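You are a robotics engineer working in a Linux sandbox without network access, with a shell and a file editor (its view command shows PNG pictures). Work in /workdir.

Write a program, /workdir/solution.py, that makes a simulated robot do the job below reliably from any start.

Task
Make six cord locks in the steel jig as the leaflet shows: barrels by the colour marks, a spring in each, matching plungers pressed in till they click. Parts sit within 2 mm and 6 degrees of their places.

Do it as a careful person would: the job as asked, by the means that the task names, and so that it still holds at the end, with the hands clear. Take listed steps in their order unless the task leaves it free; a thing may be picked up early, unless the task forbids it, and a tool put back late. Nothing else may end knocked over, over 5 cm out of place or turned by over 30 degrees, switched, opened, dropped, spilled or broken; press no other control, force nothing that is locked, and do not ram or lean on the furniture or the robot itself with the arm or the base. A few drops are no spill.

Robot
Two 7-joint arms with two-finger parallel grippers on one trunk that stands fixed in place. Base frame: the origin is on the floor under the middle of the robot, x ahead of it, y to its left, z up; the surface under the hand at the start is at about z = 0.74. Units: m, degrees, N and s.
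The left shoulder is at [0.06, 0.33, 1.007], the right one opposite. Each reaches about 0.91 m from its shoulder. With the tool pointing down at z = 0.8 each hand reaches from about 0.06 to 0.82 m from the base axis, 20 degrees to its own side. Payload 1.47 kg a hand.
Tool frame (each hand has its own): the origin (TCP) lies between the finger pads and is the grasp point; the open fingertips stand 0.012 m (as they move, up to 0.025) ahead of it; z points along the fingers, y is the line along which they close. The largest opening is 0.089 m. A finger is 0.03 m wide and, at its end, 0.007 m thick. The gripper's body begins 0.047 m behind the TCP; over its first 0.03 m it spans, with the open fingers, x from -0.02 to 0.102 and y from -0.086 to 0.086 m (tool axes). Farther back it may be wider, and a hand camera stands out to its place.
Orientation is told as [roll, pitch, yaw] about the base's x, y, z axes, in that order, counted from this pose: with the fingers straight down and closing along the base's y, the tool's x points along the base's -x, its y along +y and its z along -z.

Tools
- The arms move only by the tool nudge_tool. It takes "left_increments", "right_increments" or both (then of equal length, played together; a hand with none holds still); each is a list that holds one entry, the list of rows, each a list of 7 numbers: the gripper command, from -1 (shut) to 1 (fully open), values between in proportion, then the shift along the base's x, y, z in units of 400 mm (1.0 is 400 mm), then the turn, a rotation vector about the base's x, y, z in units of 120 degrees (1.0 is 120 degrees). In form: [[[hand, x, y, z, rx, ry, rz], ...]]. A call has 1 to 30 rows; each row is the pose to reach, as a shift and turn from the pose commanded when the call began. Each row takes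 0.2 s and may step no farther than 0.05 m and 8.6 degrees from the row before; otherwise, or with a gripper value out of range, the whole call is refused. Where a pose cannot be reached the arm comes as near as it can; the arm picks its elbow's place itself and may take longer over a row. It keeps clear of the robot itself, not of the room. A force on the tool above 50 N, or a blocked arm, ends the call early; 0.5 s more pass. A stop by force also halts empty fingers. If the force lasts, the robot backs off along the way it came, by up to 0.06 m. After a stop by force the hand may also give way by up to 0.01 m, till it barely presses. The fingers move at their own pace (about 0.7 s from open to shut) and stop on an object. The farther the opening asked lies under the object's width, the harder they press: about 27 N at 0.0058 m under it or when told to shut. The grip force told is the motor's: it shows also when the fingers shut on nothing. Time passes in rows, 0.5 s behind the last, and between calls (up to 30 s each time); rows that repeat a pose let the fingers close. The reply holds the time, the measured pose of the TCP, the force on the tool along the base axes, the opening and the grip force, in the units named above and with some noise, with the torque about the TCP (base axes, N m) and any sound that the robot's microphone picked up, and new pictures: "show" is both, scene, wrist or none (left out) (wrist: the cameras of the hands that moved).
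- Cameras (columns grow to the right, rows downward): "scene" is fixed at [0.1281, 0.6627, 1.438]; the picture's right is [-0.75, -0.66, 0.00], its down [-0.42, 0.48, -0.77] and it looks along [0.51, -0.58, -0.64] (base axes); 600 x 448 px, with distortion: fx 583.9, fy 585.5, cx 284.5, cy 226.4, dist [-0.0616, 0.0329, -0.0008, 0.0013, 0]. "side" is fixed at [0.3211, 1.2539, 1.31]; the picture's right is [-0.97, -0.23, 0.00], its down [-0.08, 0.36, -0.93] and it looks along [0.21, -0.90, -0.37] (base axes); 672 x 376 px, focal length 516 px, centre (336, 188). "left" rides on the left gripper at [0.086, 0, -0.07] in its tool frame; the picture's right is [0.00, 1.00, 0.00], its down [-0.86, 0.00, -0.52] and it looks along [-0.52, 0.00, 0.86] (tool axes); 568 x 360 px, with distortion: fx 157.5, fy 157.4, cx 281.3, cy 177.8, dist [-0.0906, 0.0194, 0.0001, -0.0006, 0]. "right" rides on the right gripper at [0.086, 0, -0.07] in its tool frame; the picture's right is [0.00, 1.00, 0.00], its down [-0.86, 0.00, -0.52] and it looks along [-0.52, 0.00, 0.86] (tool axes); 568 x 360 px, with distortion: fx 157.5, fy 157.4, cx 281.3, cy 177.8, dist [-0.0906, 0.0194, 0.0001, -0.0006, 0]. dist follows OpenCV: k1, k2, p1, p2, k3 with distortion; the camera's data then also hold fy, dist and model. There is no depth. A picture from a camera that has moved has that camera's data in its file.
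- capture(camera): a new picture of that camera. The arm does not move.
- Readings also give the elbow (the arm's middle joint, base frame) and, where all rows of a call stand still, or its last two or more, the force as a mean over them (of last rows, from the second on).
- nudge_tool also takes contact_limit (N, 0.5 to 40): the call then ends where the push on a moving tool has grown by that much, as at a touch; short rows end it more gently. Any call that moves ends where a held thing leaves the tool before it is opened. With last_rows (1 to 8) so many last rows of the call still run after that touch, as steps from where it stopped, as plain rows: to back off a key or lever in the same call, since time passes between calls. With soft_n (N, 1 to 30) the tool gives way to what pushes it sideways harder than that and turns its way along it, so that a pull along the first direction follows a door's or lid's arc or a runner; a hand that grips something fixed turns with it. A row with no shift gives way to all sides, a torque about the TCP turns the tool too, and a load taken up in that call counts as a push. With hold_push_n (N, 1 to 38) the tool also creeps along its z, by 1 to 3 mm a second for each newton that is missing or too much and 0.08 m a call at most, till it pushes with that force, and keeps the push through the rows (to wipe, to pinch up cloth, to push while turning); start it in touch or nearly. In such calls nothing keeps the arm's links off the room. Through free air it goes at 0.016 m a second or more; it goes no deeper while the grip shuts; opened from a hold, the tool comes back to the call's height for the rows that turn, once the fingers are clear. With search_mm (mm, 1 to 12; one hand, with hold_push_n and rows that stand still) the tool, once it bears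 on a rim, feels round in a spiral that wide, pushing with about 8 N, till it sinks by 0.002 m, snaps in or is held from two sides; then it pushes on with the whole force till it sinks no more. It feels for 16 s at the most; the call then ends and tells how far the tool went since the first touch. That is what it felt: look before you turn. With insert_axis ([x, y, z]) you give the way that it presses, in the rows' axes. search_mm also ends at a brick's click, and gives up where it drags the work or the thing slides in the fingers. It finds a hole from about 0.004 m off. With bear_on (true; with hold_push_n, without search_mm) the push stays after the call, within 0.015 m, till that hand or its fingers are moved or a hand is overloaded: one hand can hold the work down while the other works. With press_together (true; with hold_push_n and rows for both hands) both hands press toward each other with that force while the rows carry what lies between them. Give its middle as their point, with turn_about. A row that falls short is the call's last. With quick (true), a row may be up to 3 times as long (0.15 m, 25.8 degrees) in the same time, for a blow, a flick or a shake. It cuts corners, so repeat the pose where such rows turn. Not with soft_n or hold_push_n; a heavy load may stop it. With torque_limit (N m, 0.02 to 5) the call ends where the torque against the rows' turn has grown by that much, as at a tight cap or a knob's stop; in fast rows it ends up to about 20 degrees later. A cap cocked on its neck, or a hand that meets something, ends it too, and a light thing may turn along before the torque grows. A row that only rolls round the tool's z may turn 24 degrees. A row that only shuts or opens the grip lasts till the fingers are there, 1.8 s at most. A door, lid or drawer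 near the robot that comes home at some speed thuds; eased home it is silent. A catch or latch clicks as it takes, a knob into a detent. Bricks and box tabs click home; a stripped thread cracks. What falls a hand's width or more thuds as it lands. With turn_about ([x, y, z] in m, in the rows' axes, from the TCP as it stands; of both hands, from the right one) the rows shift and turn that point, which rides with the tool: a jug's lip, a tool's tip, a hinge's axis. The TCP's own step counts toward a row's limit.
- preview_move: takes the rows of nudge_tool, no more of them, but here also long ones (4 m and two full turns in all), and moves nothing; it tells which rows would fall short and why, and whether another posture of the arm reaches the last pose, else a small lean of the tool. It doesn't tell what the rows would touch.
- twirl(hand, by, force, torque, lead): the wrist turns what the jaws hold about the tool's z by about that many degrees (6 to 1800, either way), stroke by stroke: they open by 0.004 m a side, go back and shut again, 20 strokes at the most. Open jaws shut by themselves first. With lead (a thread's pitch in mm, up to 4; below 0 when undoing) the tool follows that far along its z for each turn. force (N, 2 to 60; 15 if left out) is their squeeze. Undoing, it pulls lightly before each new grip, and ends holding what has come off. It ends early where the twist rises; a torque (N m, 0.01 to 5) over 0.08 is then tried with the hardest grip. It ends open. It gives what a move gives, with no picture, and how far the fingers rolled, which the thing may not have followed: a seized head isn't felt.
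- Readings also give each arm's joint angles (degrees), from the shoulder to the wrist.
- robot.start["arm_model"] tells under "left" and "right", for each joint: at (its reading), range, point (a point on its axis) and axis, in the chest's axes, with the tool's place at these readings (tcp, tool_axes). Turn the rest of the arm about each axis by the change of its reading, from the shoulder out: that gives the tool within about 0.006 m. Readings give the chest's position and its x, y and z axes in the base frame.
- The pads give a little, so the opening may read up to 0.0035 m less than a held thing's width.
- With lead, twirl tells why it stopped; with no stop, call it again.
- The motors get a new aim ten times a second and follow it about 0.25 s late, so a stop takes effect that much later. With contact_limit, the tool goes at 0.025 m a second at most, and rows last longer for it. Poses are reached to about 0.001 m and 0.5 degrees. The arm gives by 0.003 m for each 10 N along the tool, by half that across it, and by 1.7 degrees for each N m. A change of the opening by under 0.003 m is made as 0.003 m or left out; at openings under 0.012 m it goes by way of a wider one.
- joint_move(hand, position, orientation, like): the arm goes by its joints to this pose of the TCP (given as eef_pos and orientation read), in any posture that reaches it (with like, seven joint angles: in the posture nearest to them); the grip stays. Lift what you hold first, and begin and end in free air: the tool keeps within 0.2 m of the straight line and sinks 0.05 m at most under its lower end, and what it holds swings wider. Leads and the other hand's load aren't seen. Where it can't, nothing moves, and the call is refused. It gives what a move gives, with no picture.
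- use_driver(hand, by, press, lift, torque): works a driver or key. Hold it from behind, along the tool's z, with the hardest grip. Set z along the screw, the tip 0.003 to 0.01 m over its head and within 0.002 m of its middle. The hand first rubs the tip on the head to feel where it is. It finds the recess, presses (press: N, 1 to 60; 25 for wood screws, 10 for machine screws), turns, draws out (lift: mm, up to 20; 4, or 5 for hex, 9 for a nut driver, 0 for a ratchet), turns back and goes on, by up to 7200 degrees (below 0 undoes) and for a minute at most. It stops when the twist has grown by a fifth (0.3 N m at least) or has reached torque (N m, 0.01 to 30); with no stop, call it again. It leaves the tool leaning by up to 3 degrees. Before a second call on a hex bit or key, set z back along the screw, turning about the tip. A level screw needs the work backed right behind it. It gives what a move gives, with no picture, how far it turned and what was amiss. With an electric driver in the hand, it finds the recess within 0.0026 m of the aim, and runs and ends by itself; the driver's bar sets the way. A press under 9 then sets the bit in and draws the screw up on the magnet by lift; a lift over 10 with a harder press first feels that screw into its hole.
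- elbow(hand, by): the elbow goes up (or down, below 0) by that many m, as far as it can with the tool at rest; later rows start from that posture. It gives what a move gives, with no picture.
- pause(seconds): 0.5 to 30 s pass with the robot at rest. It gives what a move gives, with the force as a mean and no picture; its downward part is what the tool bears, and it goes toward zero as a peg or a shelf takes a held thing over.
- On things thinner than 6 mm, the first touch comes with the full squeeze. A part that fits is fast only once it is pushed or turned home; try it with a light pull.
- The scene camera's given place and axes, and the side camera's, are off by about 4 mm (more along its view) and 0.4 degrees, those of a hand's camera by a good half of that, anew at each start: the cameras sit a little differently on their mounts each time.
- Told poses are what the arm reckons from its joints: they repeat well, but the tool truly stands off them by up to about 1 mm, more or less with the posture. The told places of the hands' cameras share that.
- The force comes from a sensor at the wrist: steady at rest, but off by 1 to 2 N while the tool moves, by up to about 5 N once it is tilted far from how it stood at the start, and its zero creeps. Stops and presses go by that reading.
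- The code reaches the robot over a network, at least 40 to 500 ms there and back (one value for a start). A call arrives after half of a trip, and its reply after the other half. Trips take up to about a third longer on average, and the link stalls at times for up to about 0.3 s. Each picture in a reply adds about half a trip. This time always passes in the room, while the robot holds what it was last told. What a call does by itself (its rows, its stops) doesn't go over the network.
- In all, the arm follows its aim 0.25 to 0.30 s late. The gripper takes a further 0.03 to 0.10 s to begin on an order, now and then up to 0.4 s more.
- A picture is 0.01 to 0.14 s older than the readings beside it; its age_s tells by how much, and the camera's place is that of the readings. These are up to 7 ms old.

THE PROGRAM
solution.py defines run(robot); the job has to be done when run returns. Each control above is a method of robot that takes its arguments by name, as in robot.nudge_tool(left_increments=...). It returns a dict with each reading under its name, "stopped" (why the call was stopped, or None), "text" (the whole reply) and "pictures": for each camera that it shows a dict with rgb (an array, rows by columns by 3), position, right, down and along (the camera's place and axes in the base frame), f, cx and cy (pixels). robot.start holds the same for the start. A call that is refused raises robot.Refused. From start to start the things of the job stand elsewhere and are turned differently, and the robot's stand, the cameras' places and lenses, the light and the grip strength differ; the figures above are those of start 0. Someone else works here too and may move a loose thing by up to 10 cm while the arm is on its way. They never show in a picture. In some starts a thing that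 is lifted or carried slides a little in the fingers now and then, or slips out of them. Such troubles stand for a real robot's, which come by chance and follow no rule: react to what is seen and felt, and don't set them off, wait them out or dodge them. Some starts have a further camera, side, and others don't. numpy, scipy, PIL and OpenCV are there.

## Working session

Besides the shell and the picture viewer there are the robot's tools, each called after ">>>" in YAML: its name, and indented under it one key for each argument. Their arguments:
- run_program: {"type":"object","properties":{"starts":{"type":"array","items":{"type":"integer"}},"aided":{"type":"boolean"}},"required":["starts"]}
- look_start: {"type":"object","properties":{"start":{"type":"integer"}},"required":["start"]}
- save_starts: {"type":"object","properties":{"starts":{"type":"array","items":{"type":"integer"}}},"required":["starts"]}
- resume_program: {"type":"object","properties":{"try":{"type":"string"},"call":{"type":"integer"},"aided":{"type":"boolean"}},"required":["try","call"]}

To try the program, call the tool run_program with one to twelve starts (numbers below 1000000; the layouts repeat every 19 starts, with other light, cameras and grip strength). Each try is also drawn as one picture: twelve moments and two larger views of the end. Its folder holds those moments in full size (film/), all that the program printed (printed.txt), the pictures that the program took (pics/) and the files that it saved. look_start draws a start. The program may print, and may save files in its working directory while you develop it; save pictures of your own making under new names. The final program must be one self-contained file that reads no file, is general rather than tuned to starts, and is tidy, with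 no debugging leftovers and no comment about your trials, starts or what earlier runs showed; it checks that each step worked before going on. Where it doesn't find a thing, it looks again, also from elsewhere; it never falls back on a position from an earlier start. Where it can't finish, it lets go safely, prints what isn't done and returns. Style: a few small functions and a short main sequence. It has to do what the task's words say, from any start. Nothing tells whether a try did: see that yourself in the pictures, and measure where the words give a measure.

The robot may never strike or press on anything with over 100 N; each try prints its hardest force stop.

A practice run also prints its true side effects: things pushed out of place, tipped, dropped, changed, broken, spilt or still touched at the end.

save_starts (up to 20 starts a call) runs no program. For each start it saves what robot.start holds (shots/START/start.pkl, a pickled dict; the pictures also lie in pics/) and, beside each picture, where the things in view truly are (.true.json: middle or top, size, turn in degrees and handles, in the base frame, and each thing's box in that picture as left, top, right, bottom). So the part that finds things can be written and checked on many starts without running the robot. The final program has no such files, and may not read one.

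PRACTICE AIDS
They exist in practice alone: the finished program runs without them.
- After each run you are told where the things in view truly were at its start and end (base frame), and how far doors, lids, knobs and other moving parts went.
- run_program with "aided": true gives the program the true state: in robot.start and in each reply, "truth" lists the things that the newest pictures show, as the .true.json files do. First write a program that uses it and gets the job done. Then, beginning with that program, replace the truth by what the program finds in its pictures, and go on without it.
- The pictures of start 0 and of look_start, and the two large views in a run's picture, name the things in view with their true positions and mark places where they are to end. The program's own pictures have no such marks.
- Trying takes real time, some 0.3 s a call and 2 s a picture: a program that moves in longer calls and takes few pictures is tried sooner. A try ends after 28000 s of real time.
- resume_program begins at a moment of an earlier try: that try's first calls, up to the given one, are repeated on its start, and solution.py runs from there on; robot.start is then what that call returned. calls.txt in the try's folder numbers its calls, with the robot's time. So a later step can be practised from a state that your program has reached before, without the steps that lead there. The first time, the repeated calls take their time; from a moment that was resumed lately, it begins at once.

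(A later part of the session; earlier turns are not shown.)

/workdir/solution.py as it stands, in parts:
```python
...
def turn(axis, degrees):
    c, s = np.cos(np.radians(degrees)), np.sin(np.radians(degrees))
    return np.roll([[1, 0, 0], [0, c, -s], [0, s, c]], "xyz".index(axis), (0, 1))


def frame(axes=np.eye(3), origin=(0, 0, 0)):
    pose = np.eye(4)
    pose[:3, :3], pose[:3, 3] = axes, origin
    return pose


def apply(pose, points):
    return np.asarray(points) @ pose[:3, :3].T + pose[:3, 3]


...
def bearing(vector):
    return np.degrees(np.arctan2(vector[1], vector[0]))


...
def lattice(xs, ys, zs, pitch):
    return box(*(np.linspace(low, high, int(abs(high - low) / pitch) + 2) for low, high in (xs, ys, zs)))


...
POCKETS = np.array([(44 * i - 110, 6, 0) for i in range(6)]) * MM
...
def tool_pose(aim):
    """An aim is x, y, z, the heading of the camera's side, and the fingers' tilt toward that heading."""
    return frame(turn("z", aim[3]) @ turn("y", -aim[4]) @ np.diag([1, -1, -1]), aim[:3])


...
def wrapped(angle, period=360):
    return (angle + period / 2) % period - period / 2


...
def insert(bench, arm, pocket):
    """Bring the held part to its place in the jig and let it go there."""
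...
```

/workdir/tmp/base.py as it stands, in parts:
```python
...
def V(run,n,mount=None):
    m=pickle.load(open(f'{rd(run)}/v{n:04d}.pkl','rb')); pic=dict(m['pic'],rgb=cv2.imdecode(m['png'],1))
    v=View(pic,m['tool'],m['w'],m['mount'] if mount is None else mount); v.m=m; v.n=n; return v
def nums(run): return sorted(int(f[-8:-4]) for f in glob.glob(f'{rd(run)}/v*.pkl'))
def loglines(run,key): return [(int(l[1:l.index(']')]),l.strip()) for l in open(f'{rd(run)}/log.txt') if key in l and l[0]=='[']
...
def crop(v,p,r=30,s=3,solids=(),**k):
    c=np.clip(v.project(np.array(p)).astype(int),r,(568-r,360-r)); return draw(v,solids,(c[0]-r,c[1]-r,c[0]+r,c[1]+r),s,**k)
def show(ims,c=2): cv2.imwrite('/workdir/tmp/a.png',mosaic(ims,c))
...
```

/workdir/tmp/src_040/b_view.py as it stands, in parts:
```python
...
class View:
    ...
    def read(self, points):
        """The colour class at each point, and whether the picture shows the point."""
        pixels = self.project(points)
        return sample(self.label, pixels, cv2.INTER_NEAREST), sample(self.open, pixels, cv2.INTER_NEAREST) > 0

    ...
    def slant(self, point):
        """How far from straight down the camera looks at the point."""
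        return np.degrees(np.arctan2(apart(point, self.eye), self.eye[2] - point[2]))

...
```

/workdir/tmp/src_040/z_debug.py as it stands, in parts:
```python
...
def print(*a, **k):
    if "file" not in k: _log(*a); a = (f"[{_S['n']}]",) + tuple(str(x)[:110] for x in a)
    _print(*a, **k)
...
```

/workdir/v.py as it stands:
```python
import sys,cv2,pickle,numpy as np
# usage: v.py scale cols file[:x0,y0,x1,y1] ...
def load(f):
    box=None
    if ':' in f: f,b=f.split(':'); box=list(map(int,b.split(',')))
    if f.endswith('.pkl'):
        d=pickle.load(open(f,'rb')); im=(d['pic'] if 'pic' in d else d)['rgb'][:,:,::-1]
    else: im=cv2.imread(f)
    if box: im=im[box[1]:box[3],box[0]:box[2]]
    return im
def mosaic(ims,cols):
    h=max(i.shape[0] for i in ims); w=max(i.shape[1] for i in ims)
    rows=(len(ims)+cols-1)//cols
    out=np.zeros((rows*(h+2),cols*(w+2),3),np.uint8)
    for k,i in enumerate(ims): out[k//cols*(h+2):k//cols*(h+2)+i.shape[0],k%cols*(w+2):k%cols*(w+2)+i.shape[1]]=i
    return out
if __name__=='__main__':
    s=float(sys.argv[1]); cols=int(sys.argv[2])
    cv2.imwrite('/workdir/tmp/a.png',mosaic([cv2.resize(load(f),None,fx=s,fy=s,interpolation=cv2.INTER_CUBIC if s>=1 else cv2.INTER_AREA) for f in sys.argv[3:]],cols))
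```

View /workdir/tmp/a.png

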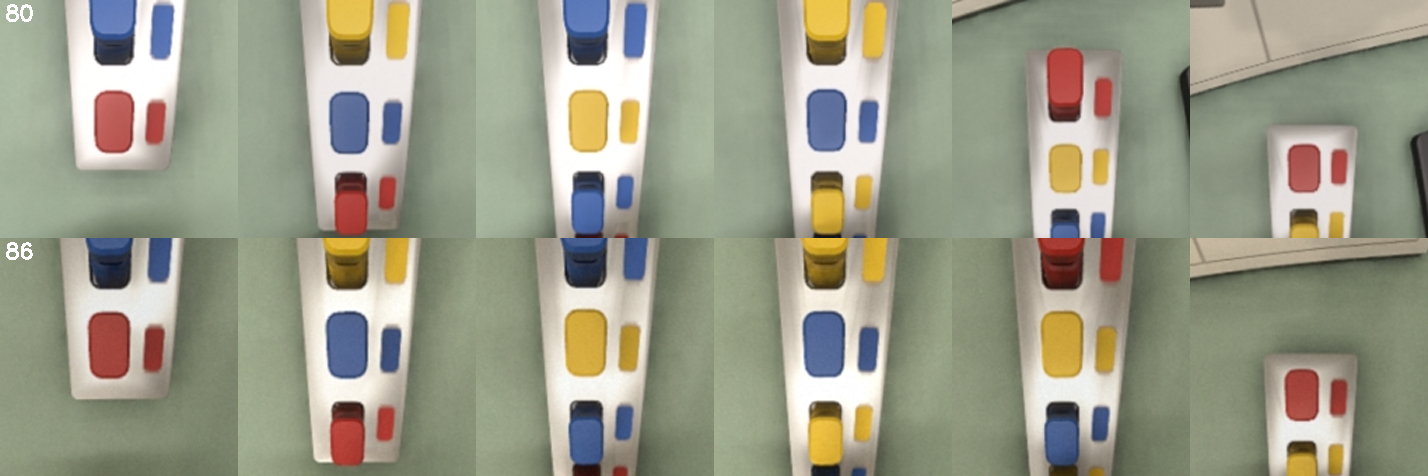

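```bash
cd /workdir; cat src/z_debug.py; ./lg.sh 040_start73 255 275 260; cat runs/040_start*/log.txt | grep -c "GO FAILED"
```

```text
# ======== development logging (not part of the final program)
import pickle as _pk, time as _tm, traceback as _tb
_LOG = open("log.txt", "w")
_S = dict(n=0, truth=None, t0=_tm.time(), view=0)
def _log(*a):
    print(f"[{_S['n']}]", *a, file=_LOG, flush=True)
def _mm(p): return np.round(np.asarray(p)[:3] * 1000, 1).tolist()
def _aim(a): return _mm(a) + np.round(a[3:]).tolist()
def _part(p): return "None" if p is None else f"{p.kind.name}{p.colour}@{_mm(p.place)} up={np.round(p.pose[:3,2],2).tolist()} yaw={bearing(p.pose[:,0]):.0f}"
def _true(p, kind=None):
    T = [t for t in _S["truth"] or [] if (kind or "l") in t["name"] and "jig" not in t["name"]]
    if not T: return ""
    t = min(T, key=lambda t: np.linalg.norm(np.array(t["centre"]) - p))
    return f"TRUE {t['name'][:4]}{t['name'][-7:]} d={_mm(np.array(t['centre']) - p)} yaw={t['yaw']} tilt={t['tilt']}"
class _Robot:
    def __init__(s, r): s.r, s.Refused, s.start = r, r.Refused, r.start
    def __getattr__(s, name):
        def f(**k):
            _S["n"] += 1
            t = _tm.time(); r = getattr(s.r, name)(**k); _S[name] = _S.get(name, 0) + _tm.time() - t
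            if r.get("truth"): _S["truth"] = r["truth"]; _S["all"] = (_S.get("all", []) + [r["truth"]] * (name == "capture"))[-12:]
            extra = [l[:150] for l in r["text"].split("\n") if not l.startswith(("left_", "right_", "chest", "time_s", "truth", "picture")) and l.strip()
                     and "changed by as much" not in l and "joints allow" not in l]
            if extra and name != "capture": _log("   reply:", extra)
            return r
        return f
_look = Arm.look
def _l(self):
    r = self.robot.capture(camera=self.side); pic = r["pictures"][self.side]
    meta = dict(pic={k: v for k, v in pic.items() if k != "rgb"}, tool=self.tool, w=self.width, mount=self.mount, side=self.side, truth=r.get("truth"),
                load=None if not self.load else (self.load.kind.name, self.load.colour, self.load.pose), png=cv2.imencode(".png", pic["rgb"])[1])
    _pk.dump(meta, open(f"v{_S['n']:04d}.pkl", "wb"))
    if self.load and r.get("truth"): _log("   in hand", _true(self.held.place, self.load.kind.name), "w", round(self.width * 1000, 1))
    return View(pic, self.tool, self.width, self.mount)
Arm.look = _l
def _wrap(owner, name, after):
    old = getattr(owner, name) if owner else globals()[name]
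    def new(*a, **k):
        r = old(*a, **k); after(r, *a, **k); return r
    setattr(owner, name, new) if owner else globals().__setitem__(name, new)
def _survey(r, b):
    _log("survey jig", _mm(b.jig.pose[:, 3]), round(bearing(b.jig.pose[:, 0]), 1), b.jig.colours, "board", len(b.board), "progress", b.progress,
         {k.name: sum(p.kind is k for p in b.parts) for k in STAGES}, "mounts", [_mm(a.mount[:, 3]) for a in b.arms])
    _log("   ", "; ".join(f"{p.kind.name[0]}{p.colour}{'' if p.upright else 'L'}({p.place[0]*1000:.0f},{p.place[1]*1000:.0f})" for p in b.parts))
    T = {}
    for t in sum(_S.get("all", []), []):
        if any(k in t["name"] for k in ("barrel", "spring", "plunger")): T[t["name"], tuple(np.round(np.array(t["centre"]) * 200))] = t
    T = [t for t in T.values() if not (t["tilt"] % 180 < 6 and any(apart(t["centre"], b.jig.pocket(i)) < 0.004 and b.progress[i] > [k.name in t["name"] for k in STAGES].index(True) for i in range(6)))]
    bad = [f"MISSED {t['name'][:4]}{t['name'][-7:]}{_mm(t['centre'])}t{t['tilt']}" for t in T if not any(apart(t["centre"], p.place) < 0.01 and p.kind.name in t["name"] for p in b.parts)]
    bad += [f"PHANTOM {p.kind.name}{p.colour}{_mm(p.place)[:2]}q{p.quality:.2f}" for p in b.parts if T and p.place[0] < 0.86 and not any(apart(t["centre"], p.place) < 0.01 and p.kind.name in t["name"] for t in T)]
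    if bad: _log("   ", *bad)
    cv2.imwrite(f"h{_S['n']:04d}.png", np.uint8(np.sqrt((b.relief().tight - TABLE).clip(0) / 0.3) * 255)[::-1, ::-1])
_wrap(Bench, "survey", _survey)
_wrap(None, "choose", lambda r, b, k: _log("CHOOSE", *(["nothing"] if r is None else [_part(r[0]), f"q={r[0].quality:.2f}", r[1].arm.side, _aim(r[1].aim), f"cost {r[1].cost:.1f} pocket", r[2]])))
_wrap(Arm, "go", lambda r, a, *aims: _log("   go", a.side[0], _aim(a.aim), "J", np.round(a.reply[a.side + "_joint angles"]).astype(int).tolist()))
_go = Arm.go
def _g(a, *aims):
    start = _aim(a.aim), a.reply[a.side + "_joint angles"]
    try: _go(a, *aims)
    except Trouble:
        _log("   GO FAILED", a.side, start, "->", [_aim(x) for x in aims], "at", _aim(a.aim), a.reply[a.side + "_orientation"], a.reply[a.side + "_joint angles"], a.reply["text"][-300:].replace("\n", "|")); raise
Arm.go = _g
_wrap(None, "lean_of", lambda r, v, p, lock: np.linalg.norm(r) > 0.0015 and _log("   lean", _mm(r)))
_wrap(None, "line_up", lambda r, b, a, aim, i: _log("   line_up", _mm(r - aim)))
_wrap(Arm, "straighten", lambda r, a: _log("   straighten", a.side[0], "J", np.round(a.reply[a.side + "_joint angles"]).astype(int).tolist()))
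_wrap(Arm, "feel", lambda r, a, h: _log(f"   feel short={r*1000:.1f}", _aim(a.aim)))
_wrap(None, "identify", lambda r, views, *a, **k: len(views) <= 3 and _log("   seen", _part(r), f"q={r.quality:.2f} " + _true(r.place, r.kind.name) if r else ""))
_wrap(Arm, "push", lambda r, a, h, f, p: _log(f"   lower f={f} short={r*1000:.1f}", _aim(a.aim), "F", a.reply[a.side + "_force"], "stop" if a.reply["stopped"] else "", "w", round(a.width * 1000, 1)))
_wrap(None, "inspect", lambda r, b, a, aim, i: _log("   inspect", i, "->", r, _true(b.fitted(STAGES[r - 1], i).place, STAGES[r - 1].name) if r and not a.load else ""))
_print = print
def print(*a, **k):
    if "file" not in k: _log(*a); a = (f"[{_S['n']}]",) + tuple(str(x)[:110] for x in a)
    _print(*a, **k)
_run = run
def run(robot):
    try: _run(_Robot(robot))
    except Exception: _log(_tb.format_exc()); raise
    print("calls", _S["n"], "real s", round(_tm.time() - _S["t0"]), "moves", round(_S["nudge_tool"]), "pics", round(_S["capture"]))
[256] CHOOSE barrel4@[440.1,19.5,763.4] up=[0.61,-0.61,0.5] yaw=135 q=0.77 left [435.8,23.8,775.4,-45,0] cost 10.1 pocket None
[260] lower f=12 short=0 [435.8,23.8,805.4,-45,0] F [-0.1,0.1,0.4] w 26.7
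[261] seen barrel4@[438.6,20.2,752.8] up=[0.7,-0.71,-0] yaw=140 q=0.89 TRUE blue barrel d=[0.4,-1.2,0.2] yaw=-55 tilt=90
[261] CHOOSE barrel4@[438.6,20.2,752.8] up=[0.7,-0.71,-0] yaw=140 q=0.89 left [425.7,33.2,769.1,-45,60] cost 4.5 pocket None
[265] lower f=12 short=0 [425.7,33.2,799.1,-46,60] F [2.7,0.6,2.2] w 26.7
[266] seen barrel4@[438.4,20,752.8] up=[0.71,-0.71,-0] yaw=90 q=0.89 TRUE blue barrel d=[0.6,-1,0.2] yaw=-55 tilt=90
[268] lower f=4 short=0 [425.4,32.9,769.1,-45,60] F [2.6,0.6,2] w 26.7
[272] reply: ['left hand out of reach,approached as far as the arm can: row 8 (row 8: joint 1 at its end (1 is at the shoulder); short by 0 m and 4 degrees)']
[272] GO FAILED left ([451.7,8.2,788.4,-45,60],[164.1,-62,-126.2,148.4,4.1,-66.8,-53.3]) -> [[451.7,8.3,788.4,-45,-30]] at [451.7,8.3,788.8,-45,8] [0.2,8.1,135] [175.4,-81.3,-92.4,95.7,92.7,-81,-133.7] 888|right_grasp_force: 0|right_joint angles: [-22.8,-22.9,
[272] Trouble: the hand fell short of its aim
9
```

```bash
cd /workdir; cat lg.sh; ./lg.sh 040_start73 255 275 200 XXX | grep -v seen; cat > tmp/post.py <<'E'
import glob,re,sys,numpy as np
sys.path.insert(0,'.')
import solution as S
rows=[]
for f in glob.glob('runs/0[2-4]*/log.txt'):
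    prev={}
    for l in open(f):
        m=re.match(r'\[(\d+)\]\s+go (\w) (\[.*?\]) J (\[.*?\])',l)
        if m:
            a=np.array(eval(m[3]));J=np.array(eval(m[4]));a[:3]/=1000
            sg=1 if m[2]=='l' else -1
            sh=np.array([0.06,0.33*sg,1.007]);al=S.tool_pose(a)[:3,2];w=a[:3]-0.2468*al-sh
            st=np.hypot(w@al,np.linalg.norm(np.cross(w,al))-0.076)
            tw=S.wrapped(a[3]-S.bearing(a[:3]-sh))*sg
            c=(abs(J[[0,2,4]])>(75,75,115)).any()
            rows.append((sg,*a,st,tw,c,prev.get(sg,0),*J)); prev[sg]=c
R=np.array(rows,float); np.save('tmp/post.npy',R)
print(len(R),R[:,8].mean())
ok=R[R[:,9]==0]
for lo,hi in((-35,-15),(-15,15),(15,35),(35,45),(45,55),(55,65)):
    q=ok[(ok[:,5]>lo)&(ok[:,5]<=hi)]
    print('tilt',lo,hi,len(q))
    for a,b in((0.2,.26),(.26,.3),(.3,.34),(.34,.38),(.38,.44),(.44,.5),(.5,.56),(.56,.7)):
        s=q[(q[:,6]>a)&(q[:,6]<=b)]
        print('   ',a,b,' '.join('%3d/%-4d'%(s[(s[:,7]>u)&(s[:,7]<=v),8].sum(),((s[:,7]>u)&(s[:,7]<=v)).sum()) for u,v in((-140,-90),(-90,-50),(-50,-20),(-20,20),(20,50),(50,90),(90,140))))
E
python3 tmp/post.py
```

```text
#!/bin/bash
# lg.sh run from to [width] [exclude regexp]
awk -F'[][]' -v a=$2 -v b=$3 '$2>=a && $2<=b' $(ls -d /workdir/runs/$1* | head -1)/log.txt | grep -v "^\[[0-9]*\]     [bsp][0-9]" | grep -Ev "${5:- go }" | sed 's/\.0\b//g; s/, /,/g; s/   */ /g' | cut -c1-${4:-170}
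[256] CHOOSE barrel4@[440.1,19.5,763.4] up=[0.61,-0.61,0.5] yaw=135 q=0.77 left [435.8,23.8,775.4,-45,0] cost 10.1 pocket None
[257] go l [379.3,80.4,842,-45,0] J [60,-1,-22,141,-1,40,-6]
[259] go l [435.8,23.8,842,-45,0] J [59,13,-20,123,7,44,-11]
[260] lower f=12 short=0 [435.8,23.8,805.4,-45,0] F [-0.1,0.1,0.4] w 26.7
[261] CHOOSE barrel4@[438.6,20.2,752.8] up=[0.7,-0.71,-0] yaw=140 q=0.89 left [425.7,33.2,769.1,-45,60] cost 4.5 pocket None
[262] go l [387.5,71.6,842,-45,10] J [62,-4,-24,147,-1,26,-7]
[264] go l [425.7,33.2,842,-46,60] J [162,-41,-126,160,3,-63,-37]
[265] lower f=12 short=0 [425.7,33.2,799.1,-46,60] F [2.7,0.6,2.2] w 26.7
[267] go l [425.4,32.9,799.1,-45,60] J [163,-56,-128,156,2,-69,-48]
[268] lower f=4 short=0 [425.4,32.9,769.1,-45,60] F [2.6,0.6,2] w 26.7
[271] go l [451.7,8.2,788.4,-45,60] J [164,-62,-126,148,4,-67,-53]
[272] reply: ['left hand out of reach,approached as far as the arm can: row 8 (row 8: joint 1 at its end (1 is at the shoulder); short by 0 m and 4 degrees)']
[272] GO FAILED left ([451.7,8.2,788.4,-45,60],[164.1,-62,-126.2,148.4,4.1,-66.8,-53.3]) -> [[451.7,8.3,788.4,-45,-30]] at [451.7,8.3,788.8,-45,8] [0.2,8.1,135] [175.4,-81.3,-92.4,95.7,92.7,-81,-133.7
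[272] Trouble: the hand fell short of its aim
[275] go l [379.8,469.1,960,-0,-0] J [92,-54,-76,117,128,-85,-149]
14553 0.05359719645433931
tilt -35 -15 137
    0.2 0.26   0/0      0/0      0/0      0/0      0/0      0/0      0/0   
    0.26 0.3   0/0      0/0      0/0      0/0      0/0      0/0      0/0   
    0.3 0.34   0/0      0/0      0/0      0/0      0/0      0/0      0/0   
    0.34 0.38   0/0      0/0      0/0      0/1      0/1      0/0      0/0   
    0.38 0.44   0/0      0/0      0/0      0/6      3/10     0/0      0/0   
    0.44 0.5   0/0      0/0      0/0      3/36     1/8      0/0      0/0   
    0.5 0.56   0/0      0/1      0/0      3/37     0/14     0/2      0/0   
    0.56 0.7   0/0      0/0      0/0      0/17     0/4      0/0      0/0   
tilt -15 15 10850
    0.2 0.26   2/5      0/12     1/177    4/684    0/195    0/10     0/5   
    0.26 0.3   0/0      2/11     1/181    6/193    1/111    1/14     0/7   
    0.3 0.34   2/15     0/24    42/1269  22/378   13/207    7/34     0/7   
    0.34 0.38   2/15     3/54     2/59    16/501   17/402    1/61     1/12  
    0.38 0.44   4/43     2/170    1/88    10/755    4/273    5/214    4/44  
    0.44 0.5   0/48     2/261    0/219    2/693    0/199    2/175    2/31  
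    0.5 0.56   1/78     0/252    0/212    1/600    0/195    3/133    0/13  
    0.56 0.7   0/48     1/321    0/195    0/442    0/217    0/245    0/41  
tilt 15 35 2089
    0.2 0.26   0/3      0/0      1/1      2/17     0/9      0/2      0/4   
    0.26 0.3   0/0      1/1      0/0      0/12     0/2      0/0      0/0   
    0.3 0.34   0/0      0/0      0/0      0/25     0/3      0/0      0/0   
    0.34 0.38   0/0      0/5      0/0      2/280    0/11     0/5      0/0   
    0.38 0.44   0/3      0/4      0/6      0/967    0/24     0/4      0/0   
    0.44 0.5   0/1      0/13     0/3      0/24     2/372    0/0      0/1   
    0.5 0.56   0/2      0/6      0/3      0/35     0/13     0/4      0/1   
    0.56 0.7   0/0      0/46     0/63     0/68     0/30     0/15     0/1   
tilt 35 45 72
    0.2 0.26   0/0      0/0      0/0      1/3      1/2      0/0      0/1   
    0.26 0.3   0/0      0/0      0/0      0/4      1/1      0/0      0/0   
    0.3 0.34   0/0      0/0      0/2      2/2      0/0      0/2      0/2   
    0.34 0.38   0/0      1/1      0/2      0/5      0/0      1/3      0/2   
    0.38 0.44   0/0      0/0      0/0      0/0      0/0      0/0      0/1   
    0.44 0.5   3/3      0/0      0/0      0/1      0/0      0/0      0/0   
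    0.5 0.56   0/0      0/2      0/0      0/5      0/0      0/5      0/0   
    0.56 0.7   0/1      0/5      0/6      0/10     0/0      0/0      0/1   
tilt 45 55 139
    0.2 0.26   0/0      0/0      0/0      7/11     5/7      1/4      0/0   
    0.26 0.3   0/0      2/3      0/0      2/2      2/18     0/0      0/0   
    0.3 0.34   0/0      0/0      0/0      2/3      0/6      1/3      0/0   
    0.34 0.38   0/0      0/0      0/0      0/1      0/0      0/1      0/0   
    0.38 0.44   0/0      0/6      0/6      0/5      2/2      0/2      0/1   
    0.44 0.5   1/3      0/6      0/6      0/2      0/0      0/3      0/0   
    0.5 0.56   0/1      1/1      0/2      0/2      0/0      0/4      0/4   
    0.56 0.7   0/2      0/5      0/2      0/4      0/0      0/1      0/8   
tilt 55 65 387
    0.2 0.26   0/0      2/6      1/3     15/43    11/21     0/2      0/0   
    0.26 0.3   1/1      5/9      1/7     10/28    22/33     1/1      0/0   
    0.3 0.34   0/1      1/3      2/10     5/18     2/7      1/2      0/0   
    0.34 0.38   0/0      0/7      1/5      2/2      1/1      0/3      1/2   
    0.38 0.44   2/4      1/9      0/4      2/17     1/17     0/11     0/4   
    0.44 0.5   1/4      1/7      0/5      1/3      2/3      0/0      0/3   
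    0.5 0.56   0/1      0/10     0/4      0/5      1/10     0/8      0/2   
    0.56 0.7   0/3      0/4      0/0      0/10     0/5      0/7      0/1   
```

```bash
cd /workdir; grep -h -B1 "GO FAILED" runs/040_start*/log.txt | sed 's/\.0\b//g; s/, /,/g; s/   */ /g' | cut -c1-290; grep "Trouble" runs/040_start*/log.txt | cut -c1-150
```

```text
[112] reply: ['stopped in row 4 (left hand): the held thing left the tool; the commanded pose is now the measured one']
[112] GO FAILED left ([738.2,437.7,809.9,22,10],[12.7,49.8,-29.9,78.9,26.8,48.2,-0.9]) -> [[738.2,437.7,856,22,10],[635.7,67,856,-19,10],[635.7,67,856,-19,10]] at [724.6,388.4,856,16,10] [-0.1,9.9,-163.7] [19.2,42.5,-32,84,24.5,50.6,-1.9] 306,1.2969]|left joints allow a turn about the tool
--
[357] reply: ['stopped in row 6 (right hand): the held thing left the tool; the commanded pose is now the measured one']
[357] GO FAILED right ([657.3,-286.4,807.1,0,30],[0.3,26.7,-0.1,122.9,-34.4,0.4,34.5]) -> [[657.3,-286.4,856,0,30],[723.4,-40.5,856,71,10],[723.4,-40.5,856,71,10]] at [673.6,-229.8,856,16,25] [-0.2,25.4,-163.6] [-17.9,26.2,26.7,115,-20.6,17.1,5.9] -0.3602,1.2489]|right joints allow a turn 
--
[513] reply: ['left hand out of reach,approached as far as the arm can: row 11 (row 11: joint 1 at its end (1 is at the shoulder); short by 0.004 m and 8 degrees)']
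[513] GO FAILED left ([464.9,-5.3,796.6,-46,60],[163.5,-61.5,-123.3,145.9,7.2,-62.8,-55.8]) -> [[464.9,-5.3,856,-46,60],[430,10,856,-45,-19],[430,10,807.9,-45,-19]] at [441.1,5.1,855.9,-45,9] [0.2,8.8,134.7] [175.4,-74.3,-88.5,95.3,99.6,-83.8,-134] 5|right_grasp_force: 0.1|right_joint angl
--
[95] reply: ['stopped in row 7 (left hand): the held thing left the tool; the commanded pose is now the measured one']
[95] GO FAILED left ([711.3,440.4,807.2,79,-0],[-0.5,48.6,-13.8,73.2,12,59.8,62.8]) -> [[711.3,440.4,856,79,-0],[525.6,384.9,856,-23,0],[525.6,384.9,856,-23,0]] at [660.4,424.3,856,51,-0] [0.1,-0.1,-128.6] [-0.9,33.3,-10.2,90.1,6.8,57.2,38.3] bow: [-0.0011,-0.3061,1.297]|left joints allow 
--
[202] reply: ['stopped in row 3 (left hand): the held thing left the tool; the commanded pose is now the measured one']
[202] GO FAILED left ([360.5,-80,807.4,-45,0],[17,25.5,38.6,118.7,-23,43.2,25.2]) -> [[360.5,-80,856,-45,0],[571.3,272.9,856,67,0],[571.3,272.9,856,67,0]] at [367.7,-68,856,-41,-0] [-0.3,-0.1,139.1] [13.7,18.7,41.1,117.8,-16.5,49.2,23.3] 2,-0.3051,1.2971]|left joints allow a turn about the
--
[285] reply: ['stopped in row 11 (right hand): the held thing left the tool; the commanded pose is now the measured one']
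[285] GO FAILED right ([518,-180.8,809.9,15,0],[-13.4,18.7,31.9,125,-15.1,39.9,13.6]) -> [[518,-180.8,856,15,0],[340.8,91.2,856,64,0],[340.8,91.2,856,64,0]] at [354.4,70.1,856,60,-0] [-0.1,-0.2,-119.9] [6.8,19.9,49.4,119.2,-19.8,49.5,7.6] 0.2751,1.2711]|right joints allow a turn about the 
--
[272] reply: ['left hand out of reach,approached as far as the arm can: row 8 (row 8: joint 1 at its end (1 is at the shoulder); short by 0 m and 4 degrees)']
[272] GO FAILED left ([451.7,8.2,788.4,-45,60],[164.1,-62,-126.2,148.4,4.1,-66.8,-53.3]) -> [[451.7,8.3,788.4,-45,-30]] at [451.7,8.3,788.8,-45,8] [0.2,8.1,135] [175.4,-81.3,-92.4,95.7,92.7,-81,-133.7] 888|right_grasp_force: 0|right_joint angles: [-22.8,-22.9,-0.7,140.6,-0.4,62.4,-23.2]|ri
--
[285] reply: ['left hand out of reach,approached as far as the arm can: row 11 (row 11: joint 1,6 at its end (1 is at the shoulder); short by 0.001 m and 6 degre']
[285] GO FAILED left ([411.7,68.3,788.4,-45,60],[158.5,-57.2,-132.6,160.6,-5.4,-71.7,-48.7]) -> [[411.7,68.3,788.4,-45,-30]] at [411.4,68.3,788.4,-45,-10] [-0.1,-10.2,134.9] [175.2,-84.4,-92.8,93.3,102.3,-94.4,-136.8] 888|right_grasp_force: 0.1|right_joint angles: [-22.8,-22.9,-0.8,140.6,-
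--
[298] reply: ['left hand out of reach,approached as far as the arm can: row 10 (row 10: joint 1,6 at its end (1 is at the shoulder); short by 0.001 m and 7 degre']
[298] GO FAILED left ([491.7,68.3,788.4,-45,60],[145.8,-64,-122.4,150.2,-0.8,-56.2,-62]) -> [[491.7,68.3,788.4,-45,-30]] at [491.6,69,788.4,-45,-2] [0.2,-2,135.2] [175.2,-89.1,-87.1,80.4,91.6,-94.6,-149.1] p_force: 0|right_joint angles: [-22.8,-22.9,-0.8,140.5,-0.4,62.4,-23.2]|right_elbow:
runs/040_start59/log.txt:[74] Trouble: the barrel isn't where it seemed to be
runs/040_start61/log.txt:[112] Trouble: the move was stopped: stopped in row 4 (left hand): the held thing left the tool; the commanded pose is now th
runs/040_start61/log.txt:[186] Trouble: row 1 steps farther than a row can; nothing moved
runs/040_start61/log.txt:[357] Trouble: the move was stopped: stopped in row 6 (right hand): the held thing left the tool; the commanded pose is now t
runs/040_start61/log.txt:[513] Trouble: the hand fell short of its aim
runs/040_start68/log.txt:[35] Trouble: the barrel isn't where it seemed to be
runs/040_start68/log.txt:[269] Trouble: the spring has jammed in pocket 5
runs/040_start68/log.txt:[416] Trouble: the spring has jammed in pocket 5
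runs/040_start68/log.txt:[519] Trouble: the fingers met something on the way down to the barrel
runs/040_start68/log.txt:[561] Trouble: the fingers met something on the way down to the barrel
runs/040_start69/log.txt:[95] Trouble: the move was stopped: stopped in row 7 (left hand): the held thing left the tool; the commanded pose is now the
runs/040_start69/log.txt:[202] Trouble: the move was stopped: stopped in row 3 (left hand): the held thing left the tool; the commanded pose is now th
runs/040_start70/log.txt:[146] Trouble: the fingers shut to 0.0 mm on the spring
runs/040_start71/log.txt:[175] Trouble: the spring has jammed in pocket 2
runs/040_start72/log.txt:[88] Trouble: the barrel isn't where it seemed to be
runs/040_start72/log.txt:[285] Trouble: the move was stopped: stopped in row 11 (right hand): the held thing left the tool; the commanded pose is now 
runs/040_start72/log.txt:[350] Trouble: the plunger stops 5.0 mm short of its seat
runs/040_start73/log.txt:[214] Trouble: the spring has jammed in pocket 4
runs/040_start73/log.txt:[272] Trouble: the hand fell short of its aim
runs/040_start73/log.txt:[285] Trouble: the hand fell short of its aim
runs/040_start73/log.txt:[298] Trouble: the hand fell short of its aim
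runs/040_start74/log.txt:[71] Trouble: the barrel isn't where it seemed to be
```

```bash
cd /workdir; ./lg.sh 040_start61 172 192 200 XXX | grep -v seen; echo; ./lg.sh 040_start61 498 530 200 XXX | grep -v seen; echo; ./lg.sh 040_start68 505 575 200 | grep -v "lower f=12"
```

```text
[172] lower f=4 short=0.2 [402.3,80,768.5,-0,20] F [-0.3,0.7,3.4] w 30
[174] CHOOSE barrel3@[399.7,79.7,748.8] up=[0,1,-0] yaw=-0 q=0.93 left [399.8,98.3,766.4,-90,60] cost 4.9 pocket None
[176] go l [399.9,188.3,856,-90,60] J [116,-53,-123,123,-158,-42,57]
[178] go l [399.8,98.3,842,-90,60] J [127,-57,-122,125,-150,-30,55]
[179] lower f=12 short=-0.4 [399.8,98.3,796,-90,60] F [-0.7,-0.3,-0.2] w 35.2
[181] go l [400.6,98.1,796,-89,60] J [129,-63,-127,123,-152,-27,51]
[182] lower f=4 short=0 [400.6,98.1,766.5,-89,60] F [-0.7,-0.5,-0.1] w 35.2
[185] reply: ['left hand out of reach,approached as far as the arm can: row 12 (row 12: joint 1,5 at its end (1 is at the shoulder); short by 0.003 m and 5 degre']
[186] Trouble: row 1 steps farther than a row can; nothing moved
[189] go l [379.6,470,960,-0,0] J [43,22,-83,112,-157,-66,131]

[498] go r [481.2,-18.2,799.7,45,20] J [3,21,30,133,-27,10,10]
[499] lower f=4 short=0.4 [481.2,-18.2,769.1,45,20] F [0.7,0.7,0.5] stop w 29.5
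[501] CHOOSE plunger2@[480,-19.8,747.9] up=[-0.69,0.69,0.19] yaw=-135 q=0.87 left [465.3,-5.2,766.6,-45,60] cost 4 pocket None
[502] go r [380,-470,960,0,0] J [-39,-24,14,141,6,63,-29]
[503] straighten r J [-23,-23,0,141,0,62,-24]
[504] go l [401.6,58.4,856,-45,60] J [157,-36,-122,167,2,-65,-34]
[506] go l [465.3,-5.2,842,-45,60] J [166,-45,-124,149,9,-57,-42]
[507] lower f=12 short=0 [465.3,-5.2,796.6,-45,60] F [-0.5,-0.7,0.2] w 34.8
[509] go l [464.9,-5.3,796.6,-46,60] J [166,-59,-126,146,6,-62,-51]
[510] lower f=4 short=0 [464.9,-5.3,766.6,-46,60] F [-0.4,-0.4,0.2] w 34.8
[513] reply: ['left hand out of reach,approached as far as the arm can: row 11 (row 11: joint 1 at its end (1 is at the shoulder); short by 0.004 m and 8 degrees)']
[513] GO FAILED left ([464.9,-5.3,796.6,-46,60],[163.5,-61.5,-123.3,145.9,7.2,-62.8,-55.8]) -> [[464.9,-5.3,856,-46,60],[430,10,856,-45,-19],[430,10,807.9,-45,-19]] at [441.1,5.1,855.9,-45,9] [0.2,8.8
[513] Trouble: the hand fell short of its aim
[516] go l [380,470,960,0,0] J [92,-56,-75,117,127,-86,-147]
[524] straighten l J [-23,-23,-1,141,0,62,-24]
[525] go l [414.2,100,807.9,0,-19] J [2,19,28,122,0,58,30]
[526] lower f=4 short=0.4 [414.2,100,777.3,0,-19] F [-0.6,-0.4,1.1] stop w 26
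[529] go l [380,470,960,0,0] J [-20,-23,-3,141,-1,62,-23]
[530] straighten l J [-22,-23,-1,141,0,62,-23]

[510] survey jig [551,87.3,760] 172.5 [2,4,3,4,3,2] board 1 progress [2,2,2,2,0,1] {'barrel': 1,'spring': 3,'plunger': 6} mounts [[-0.7,1.8,5.3],[2,0.9,2.9]]
[510] PHANTOM plunger4[635.7,-201.6]q0.88 PHANTOM plunger3[620.7,-145.1]q0.87 PHANTOM plunger2[651.4,9.7]q0.84 PHANTOM spring7[701.3,-188.5]q0.54
[510] CHOOSE barrel3@[519.9,218.5,753] up=[-0.02,-1,0] yaw=-171 q=0.88 left [519.5,200.2,769.2,89,60] cost 7.6 pocket None
[516] seen barrel3@[520.2,219,752.9] up=[-0.01,-1,-0] yaw=89 q=0.86 TRUE yell barrel d=[-0.2,1,0.1] yaw=23 tilt=90
[518] lower f=4 short=11.9 [520,200.7,781,89,60] F [-0.6,1.6,3.3] stop w 26.7
[519] lower f=4 short=11.1 [520,200.7,780.2,89,60] F [-0.9,1.8,4.8] stop w 26.7
[519] Trouble: the fingers met something on the way down to the barrel
[524] straighten l J [-23,-23,-1,141,0,62,-23]
[538] straighten r J [-23,-23,-1,141,0,62,-23]
[550] survey jig [550.7,87.2,760] 172.5 [2,4,3,4,3,2] board 1 progress [2,2,2,2,0,1] {'barrel': 1,'spring': 3,'plunger': 6} mounts [[-1,2,5.4],[2.1,0.9,2.7]]
[550] PHANTOM plunger4[635.6,-201.4]q0.87 PHANTOM plunger3[620.4,-144.4]q0.86 PHANTOM plunger2[651.1,9.9]q0.83 PHANTOM spring7[700.6,-188.3]q0.58
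[550] CHOOSE barrel3@[519.4,218.8,752.8] up=[0.02,-1,0] yaw=-136 q=0.88 right [519.7,200.5,769,91,60] cost 8.7 pocket None
[552] straighten l J [-23,-23,-1,141,0,62,-23]
[558] seen barrel3@[521.7,218.4,752.9] up=[-0.02,-1,-0] yaw=89 q=0.87 TRUE yell barrel d=[-1.7,1.6,0.1] yaw=23 tilt=90
[560] lower f=4 short=10.5 [521.6,200.6,779.6,89,60] F [-0.3,-0.1,0.9] stop w 27.3
[561] lower f=4 short=10.2 [521.6,200.6,779.3,89,60] F [0.1,0.6,1.8] stop w 27.3
[561] Trouble: the fingers met something on the way down to the barrel
```

```bash
cd /workdir; ./lg.sh 040_start68 400 505 180 | grep -E "CHOOSE|Trouble|survey|inspect|reply"; ./lg.sh 040_start68 575 640 180 | grep -E "CHOOSE|Trouble|survey|inspect|reply"; cat tmp/base.py; python3 - <<'E'
import sys; sys.path.insert(0,'tmp')
import pickle,cv2,numpy as np
ims=[]
for n in (513,516,555,558):
    import glob
    f=sorted(glob.glob('runs/040_start68/v*.pkl'),key=lambda s:abs(int(s[-8:-4])-n))[0]
    m=pickle.load(open(f,'rb')); im=cv2.imdecode(m['png'],1)[...,::-1]; print(f, m['side'])
    ims.append(im)
cv2.imwrite('tmp/a.png',np.vstack([np.hstack(ims[:2]),np.hstack(ims[2:])]))
E
```

```text
[408] inspect 4 -> 1 
[416] Trouble: the spring has jammed in pocket 5
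[444] survey jig [550.8,87.1,760] 172.5 [2,4,3,4,3,2] board 1 progress [2,2,2,2,0,1] {'barrel': 1,'spring': 3,'plunger': 6} mounts [[-0.7,2.2,5.4],[2.2,0.9,3]]
[444] CHOOSE barrel3@[485.7,89.1,765] up=[0,0,1] yaw=173 q=1.00 left [484.1,89.4,791.7,-7,30] cost 7.3 pocket None
[457] CHOOSE barrel3@[479.9,0.6,758.8] up=[0.87,-0,0.5] yaw=-0 q=0.76 left [473.9,0.6,770.8,-0,0] cost 10.2 pocket None
[462] CHOOSE barrel3@[487.8,-0.7,752.6] up=[1,-0.05,0] yaw=2 q=0.92 left [469.6,0.1,768.8,-3,60] cost 4.6 pocket None
[590] survey jig [550.8,87.3,760] 172.5 [2,4,3,4,3,2] board 1 progress [2,2,2,2,0,1] {'barrel': 1,'spring': 4,'plunger': 6} mounts [[-0.6,1.7,5.2],[2,0.8,2.9]]
[590] CHOOSE barrel3@[519.7,218.7,752.9] up=[0.01,-1,-0] yaw=172 q=0.87 left [519.7,218.7,768,0,0] cost 10.5 pocket None
[603] CHOOSE barrel3@[379.7,220.1,752.6] up=[-0.71,-0.71,-0] yaw=91 q=0.87 left [366.7,207.1,768.8,45,60] cost 5 pocket None
[618] CHOOSE barrel3@[379.8,220.3,755] up=[-0,-0,1] yaw=180 q=0.85 left [379.8,220.3,777.5,-0,0] cost 0.1 pocket 4
[629] inspect 4 -> 0 
[635] inspect 4 -> 1 TRUE yell barrel d=[0.8,0.1,0] yaw=172 tilt=0
[635] CHOOSE spring7@[516.2,-3.9,749] up=[0,0,1] yaw=0 q=0.75 left [516.2,-3.9,772.9,-30,0] cost 0.5 pocket 4
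import sys,glob,re,pickle,time; sys.path.insert(0,'/workdir')
for _f in sorted(glob.glob('/workdir/src/[a-y]_*.py')): exec(compile(open(_f).read(),_f,'exec'))
from v import mosaic
np.set_printoptions(precision=2,suppress=True,linewidth=170,legacy='1.25')
PAL=np.array([[255,0,255],[0,150,0],[255,0,0],[255,255,0],[0,0,255],[40,40,40],[220,220,220],[0,255,255]])
KN={k.name:k for k in STAGES}
def rd(run): return sorted(glob.glob(f'/workdir/runs/{run}*'),key=len)[0]
def V(run,n,mount=None):
    m=pickle.load(open(f'{rd(run)}/v{n:04d}.pkl','rb')); pic=dict(m['pic'],rgb=cv2.imdecode(m['png'],1))
    v=View(pic,m['tool'],m['w'],m['mount'] if mount is None else mount); v.m=m; v.n=n; return v
def nums(run): return sorted(int(f[-8:-4]) for f in glob.glob(f'{rd(run)}/v*.pkl'))
def loglines(run,key): return [(int(l[1:l.index(']')]),l.strip()) for l in open(f'{rd(run)}/log.txt') if key in l and l[0]=='[']
def draw(v,solids=(),box=(0,0,568,360),s=2,lab=False,txt=None):
    im=v.rgb
    if lab: im=PAL[v.label]*(0.5+0.5*v.open[...,None])
    im=np.clip((np.clip(im[box[1]:box[3],box[0]:box[2],::-1],0,255)/255.)**0.75*255,0,255).astype(np.uint8)
    im=cv2.resize(im,None,fx=s,fy=s,interpolation=cv2.INTER_CUBIC if not lab else cv2.INTER_NEAREST)
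    for so in solids:
        uv=(v.project(so)-box[:2]+0.5)*s-0.5
        cv2.polylines(im,[cv2.convexHull(np.int32(np.clip(uv,-5000,5000)*16))],True,(255,0,255),1,cv2.LINE_AA,4)
    cv2.putText(im,txt or str(v.n),(2,12),0,0.45,(255,255,255),1,cv2.LINE_AA)
    return im
def crop(v,p,r=30,s=3,solids=(),**k):
    c=np.clip(v.project(np.array(p)).astype(int),r,(568-r,360-r)); return draw(v,solids,(c[0]-r,c[1]-r,c[0]+r,c[1]+r),s,**k)
def show(ims,c=2): cv2.imwrite('/workdir/tmp/a.png',mosaic(ims,c))
def truejig(run):
    for n in nums(run):
        for t in pickle.load(open(f'{rd(run)}/v{n:04d}.pkl','rb'))['truth'] or []:
            if 'lock jig' in t['name']: return Jig(frame(turn('z',t['yaw']),np.array(t['centre'])+[0,0,0.01]),[2,4,3,4,3,2])
runs/040_start68/v0513.pkl left
runs/040_start68/v0516.pkl left
runs/040_start68/v0555.pkl right
runs/040_start68/v0558.pkl right
```

View /workdir/tmp/a.png

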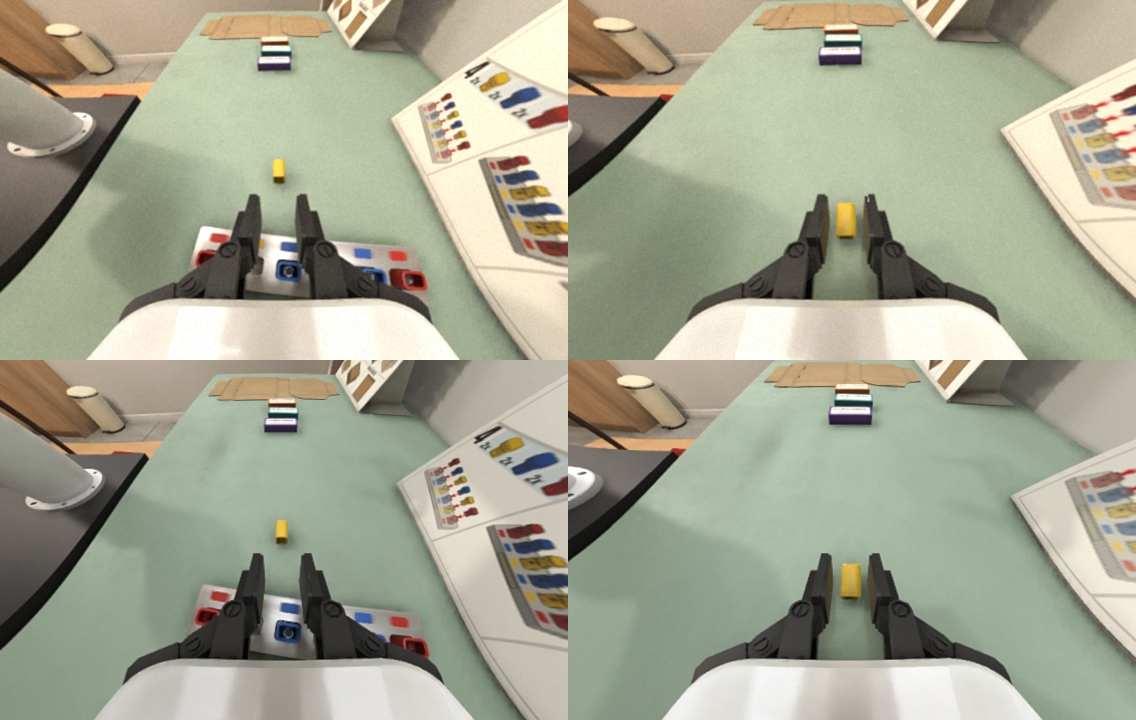

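```bash
cd /workdir; cat > tmp/under.py <<'E'
import glob,re,sys,numpy as np
sys.path.insert(0,'.')
import solution as S
for f in sorted(glob.glob('runs/0[2-4]*/log.txt')):
    jig=None
    for l in open(f):
        m=re.search(r'survey jig (\[.*?\]) (\S+) .*progress (\[.*?\])',l)
        if m: jig=S.frame(S.turn('z',float(m[2])),np.array(eval(m[1]))/1000); prog=eval(m[3])
        m=re.search(r'inspect (\d) -> (\d)',l)
        if m and jig is not None: prog[int(m[1])]=int(m[2])
        m=re.match(r'\[(\d+)\]\s+lower f=(\d+) short=(\S+) (\[.*?\])',l)
        if m and jig is not None:
            a=np.array(eval(m[4]));a[:3]/=1000
            if a[4]<35: continue
            pts=[S.lattice((-138,138),(-31,31),(0,0),4)]+[S.POCKETS[i]+S.lattice((-12,12),(-8,8),(h,h),3) for i,p in enumerate(prog) if p for h in [20 if p<3 else 39]]
            P=S.apply(np.linalg.inv(S.tool_pose(a))@jig,np.vstack(pts))*1000
            P=P[(P[:,2]<-60)&(abs(P[:,1])<90)&(P[:,0]>-66)]
            if len(P):
                C=P[abs(P[:,1])<35]; O=P[abs(P[:,1])>=35]
                print(f[5:16],m[1],'short',m[3],'tilt',a[4],'mid',C[C[:,0].argmax()].round() if len(C) else '', 'side',O[O[:,0].argmax()].round() if len(O) else '')
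E
python3 tmp/under.py
```

```text
021_start10 351 short 0.0 tilt 60.0 mid  side [ -45.  -81. -104.]
024_start2/ 69 short 0.0 tilt 60.0 mid [-45.  -9. -61.] side 
026_start2/ 363 short 0.0 tilt 60.0 mid [-45.   9. -61.] side 
027_start2/ 69 short 0.0 tilt 60.0 mid [-45.   9. -61.] side 
028_start2/ 69 short 0.0 tilt 60.0 mid [-44. -10. -60.] side 
034_start2/ 69 short 0.0 tilt 60.0 mid [-45.   8. -62.] side 
035_start12 26 short 0.0 tilt 60.0 mid [-56.  22. -61.] side [-56.  82. -60.]
035_start12 115 short 0.0 tilt 60.0 mid  side [-56.  84. -60.]
036_start2/ 69 short 0.0 tilt 60.0 mid [-44.   9. -60.] side 
036_start2/ 276 short 0.0 tilt 60.0 mid [-44.   6. -60.] side 
037_start48 478 short 0.0 tilt 50.0 mid  side [-62. -64. -61.]
037_start56 227 short 0.0 tilt 60.0 mid [-45. -14. -61.] side 
038_start45 182 short 0.0 tilt 60.0 mid  side [-66.  90. -61.]
038_start45 293 short 0.0 tilt 60.0 mid  side [-42.  67. -60.]
038_start46 217 short 0.0 tilt 60.0 mid [-46.   8. -61.] side 
038_start48 331 short 0.0 tilt 60.0 mid [-44.   1. -60.] side 
038_start48 355 short 5.3 tilt 60.0 mid [ -53.  -12. -103.] side [-61. -36. -78.]
038_start48 356 short 4.3 tilt 60.0 mid [ -52.  -12. -104.] side [-60. -36. -78.]
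038_start48 712 short 0.0 tilt 50.0 mid  side [-62. -64. -61.]
038_start53 280 short 0.0 tilt 60.0 mid [-44.  10. -61.] side 
038_start53 296 short 0.0 tilt 60.0 mid  side [-28.  89. -70.]
038_start53 693 short 1.9 tilt 50.0 mid [-47.  34. -73.] side [-37.  81. -60.]
038_start53 746 short 0.0 tilt 60.0 mid  side [ -63.  -90. -131.]
038_start53 802 short 0.1 tilt 60.0 mid [ -65.   34. -100.] side [-25.  90. -69.]
039_start58 166 short 9.3 tilt 60.0 mid [-52.  -8. -60.] side 
039_start58 167 short 9.1 tilt 60.0 mid [-52.  -8. -60.] side 
039_start60 329 short 0.0 tilt 50.0 mid  side [-36. -85. -61.]
039_start68 237 short 0.0 tilt 60.0 mid  side [-45.  81. -60.]
040_start68 322 short 0.0 tilt 60.0 mid  side [-22. -89. -60.]
040_start68 368 short 0.0 tilt 60.0 mid  side [-65.  46. -75.]
040_start68 371 short 0.0 tilt 60.0 mid [-50.  35. -68.] side [-38.  49. -88.]
040_start68 515 short 0.0 tilt 60.0 mid  side [-65. -88. -74.]
040_start68 518 short 11.9 tilt 60.0 mid [-54.  -1. -92.] side [-49. -88. -84.]
040_start68 519 short 11.1 tilt 60.0 mid [-54.  -1. -93.] side [-49. -88. -84.]
040_start68 557 short 0.0 tilt 60.0 mid  side [-64. -89. -72.]
040_start68 560 short 10.5 tilt 60.0 mid [-53.  -2. -93.] side [-48. -90. -84.]
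040_start68 561 short 10.2 tilt 60.0 mid [-53.  -2. -93.] side [-48. -90. -84.]
040_start72 483 short 0.0 tilt 50.0 mid  side [-47. -86. -73.]
040_start72 540 short 0.0 tilt 50.0 mid  side [-45. -88. -72.]
040_start72 596 short 0.0 tilt 50.0 mid  side [-47. -86. -74.]
```

```bash
cd /workdir; cat tmp/exp7.py; for r in runs/03[5-8]_*; do echo "$r $(grep -c Trouble $r/log.txt) $(grep -E 'cord locks are' $r/log.txt | cut -d']' -f2 | cut -c1-8) $(grep MISSED $r/log.txt | tail -1 | grep -o 'MISSED [^ ]*\( spring\)\?\[[^]]*\]t[0-9]*' | head -2 | tr '\n' ' ')"; done | awk '$3!=6'
```

```text
_D = dict(left=6, armed=False, rng=np.random.default_rng())
_take = take
def take(bench, part, way):
    r = _take(bench, part, way)
    _D["armed"] = r and _D["left"] > 0 and _D["rng"].random() < {"barrel": 0.2, "spring": 0.4, "plunger": 0.25}[part.kind.name]
    return r
_send = Arm.send
def _s(self, shifts, turns, **o):
    if not (_D["armed"] and self.load and not o and len(shifts) > 4): return _send(self, shifts, turns, **o)
    _D["armed"], _D["left"] = False, _D["left"] - 1
    k = _D["rng"].integers(0, len(shifts) - 1)
    grip = np.full((len(shifts), 1), -1.0); grip[k:] = (self.width + 0.008) / OPEN * 2 - 1
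    self.reply = self.robot.nudge_tool(**{self.side + "_increments": [np.hstack([grip, shifts / 0.4, turns / 120])[:k + 3].tolist()]})
    axis = self.tool[:3, 0]
    self.aim = np.array([*self.tool[:3, 3], self.aim[3] + wrapped(bearing(axis) - self.aim[3]), np.degrees(np.arcsin(axis[2]))])
    self.grip(0)
    raise Trouble(f"DROP {self.load.kind.name}{self.load.colour} near {_aim(self.aim)}")
Arm.send = _s
_print2 = print
def print(*a, **k):
    if "file" in k or a[0] != "Trouble:": return _print2(*a, **k)
    _log(*a)
runs/035_start1 0  
runs/035_start12 2  
runs/035_start5 0  
runs/035_start8 1  
runs/037_start42 14  0 of 6  
runs/037_start45 11  2 of 6  
runs/037_start48 20  5 of 6  
runs/037_start51 12  5 of 6  
runs/038_start42 19  0 of 6  MISSED larg spring[643.0, 62.0, 765.0]t90 
runs/038_start43 16  0 of 6  MISSED larg spring[526.0, 122.0, 769.0]t0 
runs/038_start45 17  0 of 6  
```

```bash
cd /workdir; cat > tmp/q.py <<'E'
from base import *
ims=[]
for run,p in (('038_start42',(0.643,0.062,0.765)),('038_start43',(0.526,0.122,0.769))):
    n=loglines(run,'survey jig')[-1][0]
    vs=[V(run,k) for k in [k for k in nums(run) if k<=n][-12:]]
    vs=sorted((v for v in vs if v.read(np.array([p]))[1][0]),key=lambda v:v.slant(p))[:4]
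    print([round(v.slant(p)) for v in vs])
    ims+=[crop(v,p,45,4) for v in vs]+[crop(v,p,45,4,lab=True) for v in vs]
show(ims,4)
E
cd tmp; python3 q.py; cd ..; ./lg.sh 038_start45 0 2000 200 | grep -E "Trouble|MISSED" | tail -12
```

```text
[29, 39, 40, 59]
[36, 36, 44, 63]
[265] Trouble: DROP barrel2 near [467.2,160.6,855.8,4,-10]
[358] Trouble: no barrel is in sight that a hand can take
[388] Trouble: no barrel is in sight that a hand can take
[418] Trouble: no barrel is in sight that a hand can take
[448] Trouble: no barrel is in sight that a hand can take
[478] Trouble: no barrel is in sight that a hand can take
[509] Trouble: no barrel is in sight that a hand can take
[539] Trouble: no barrel is in sight that a hand can take
[569] Trouble: no barrel is in sight that a hand can take
[600] Trouble: no barrel is in sight that a hand can take
[630] Trouble: no barrel is in sight that a hand can take
[661] Trouble: no barrel is in sight that a hand can take
```

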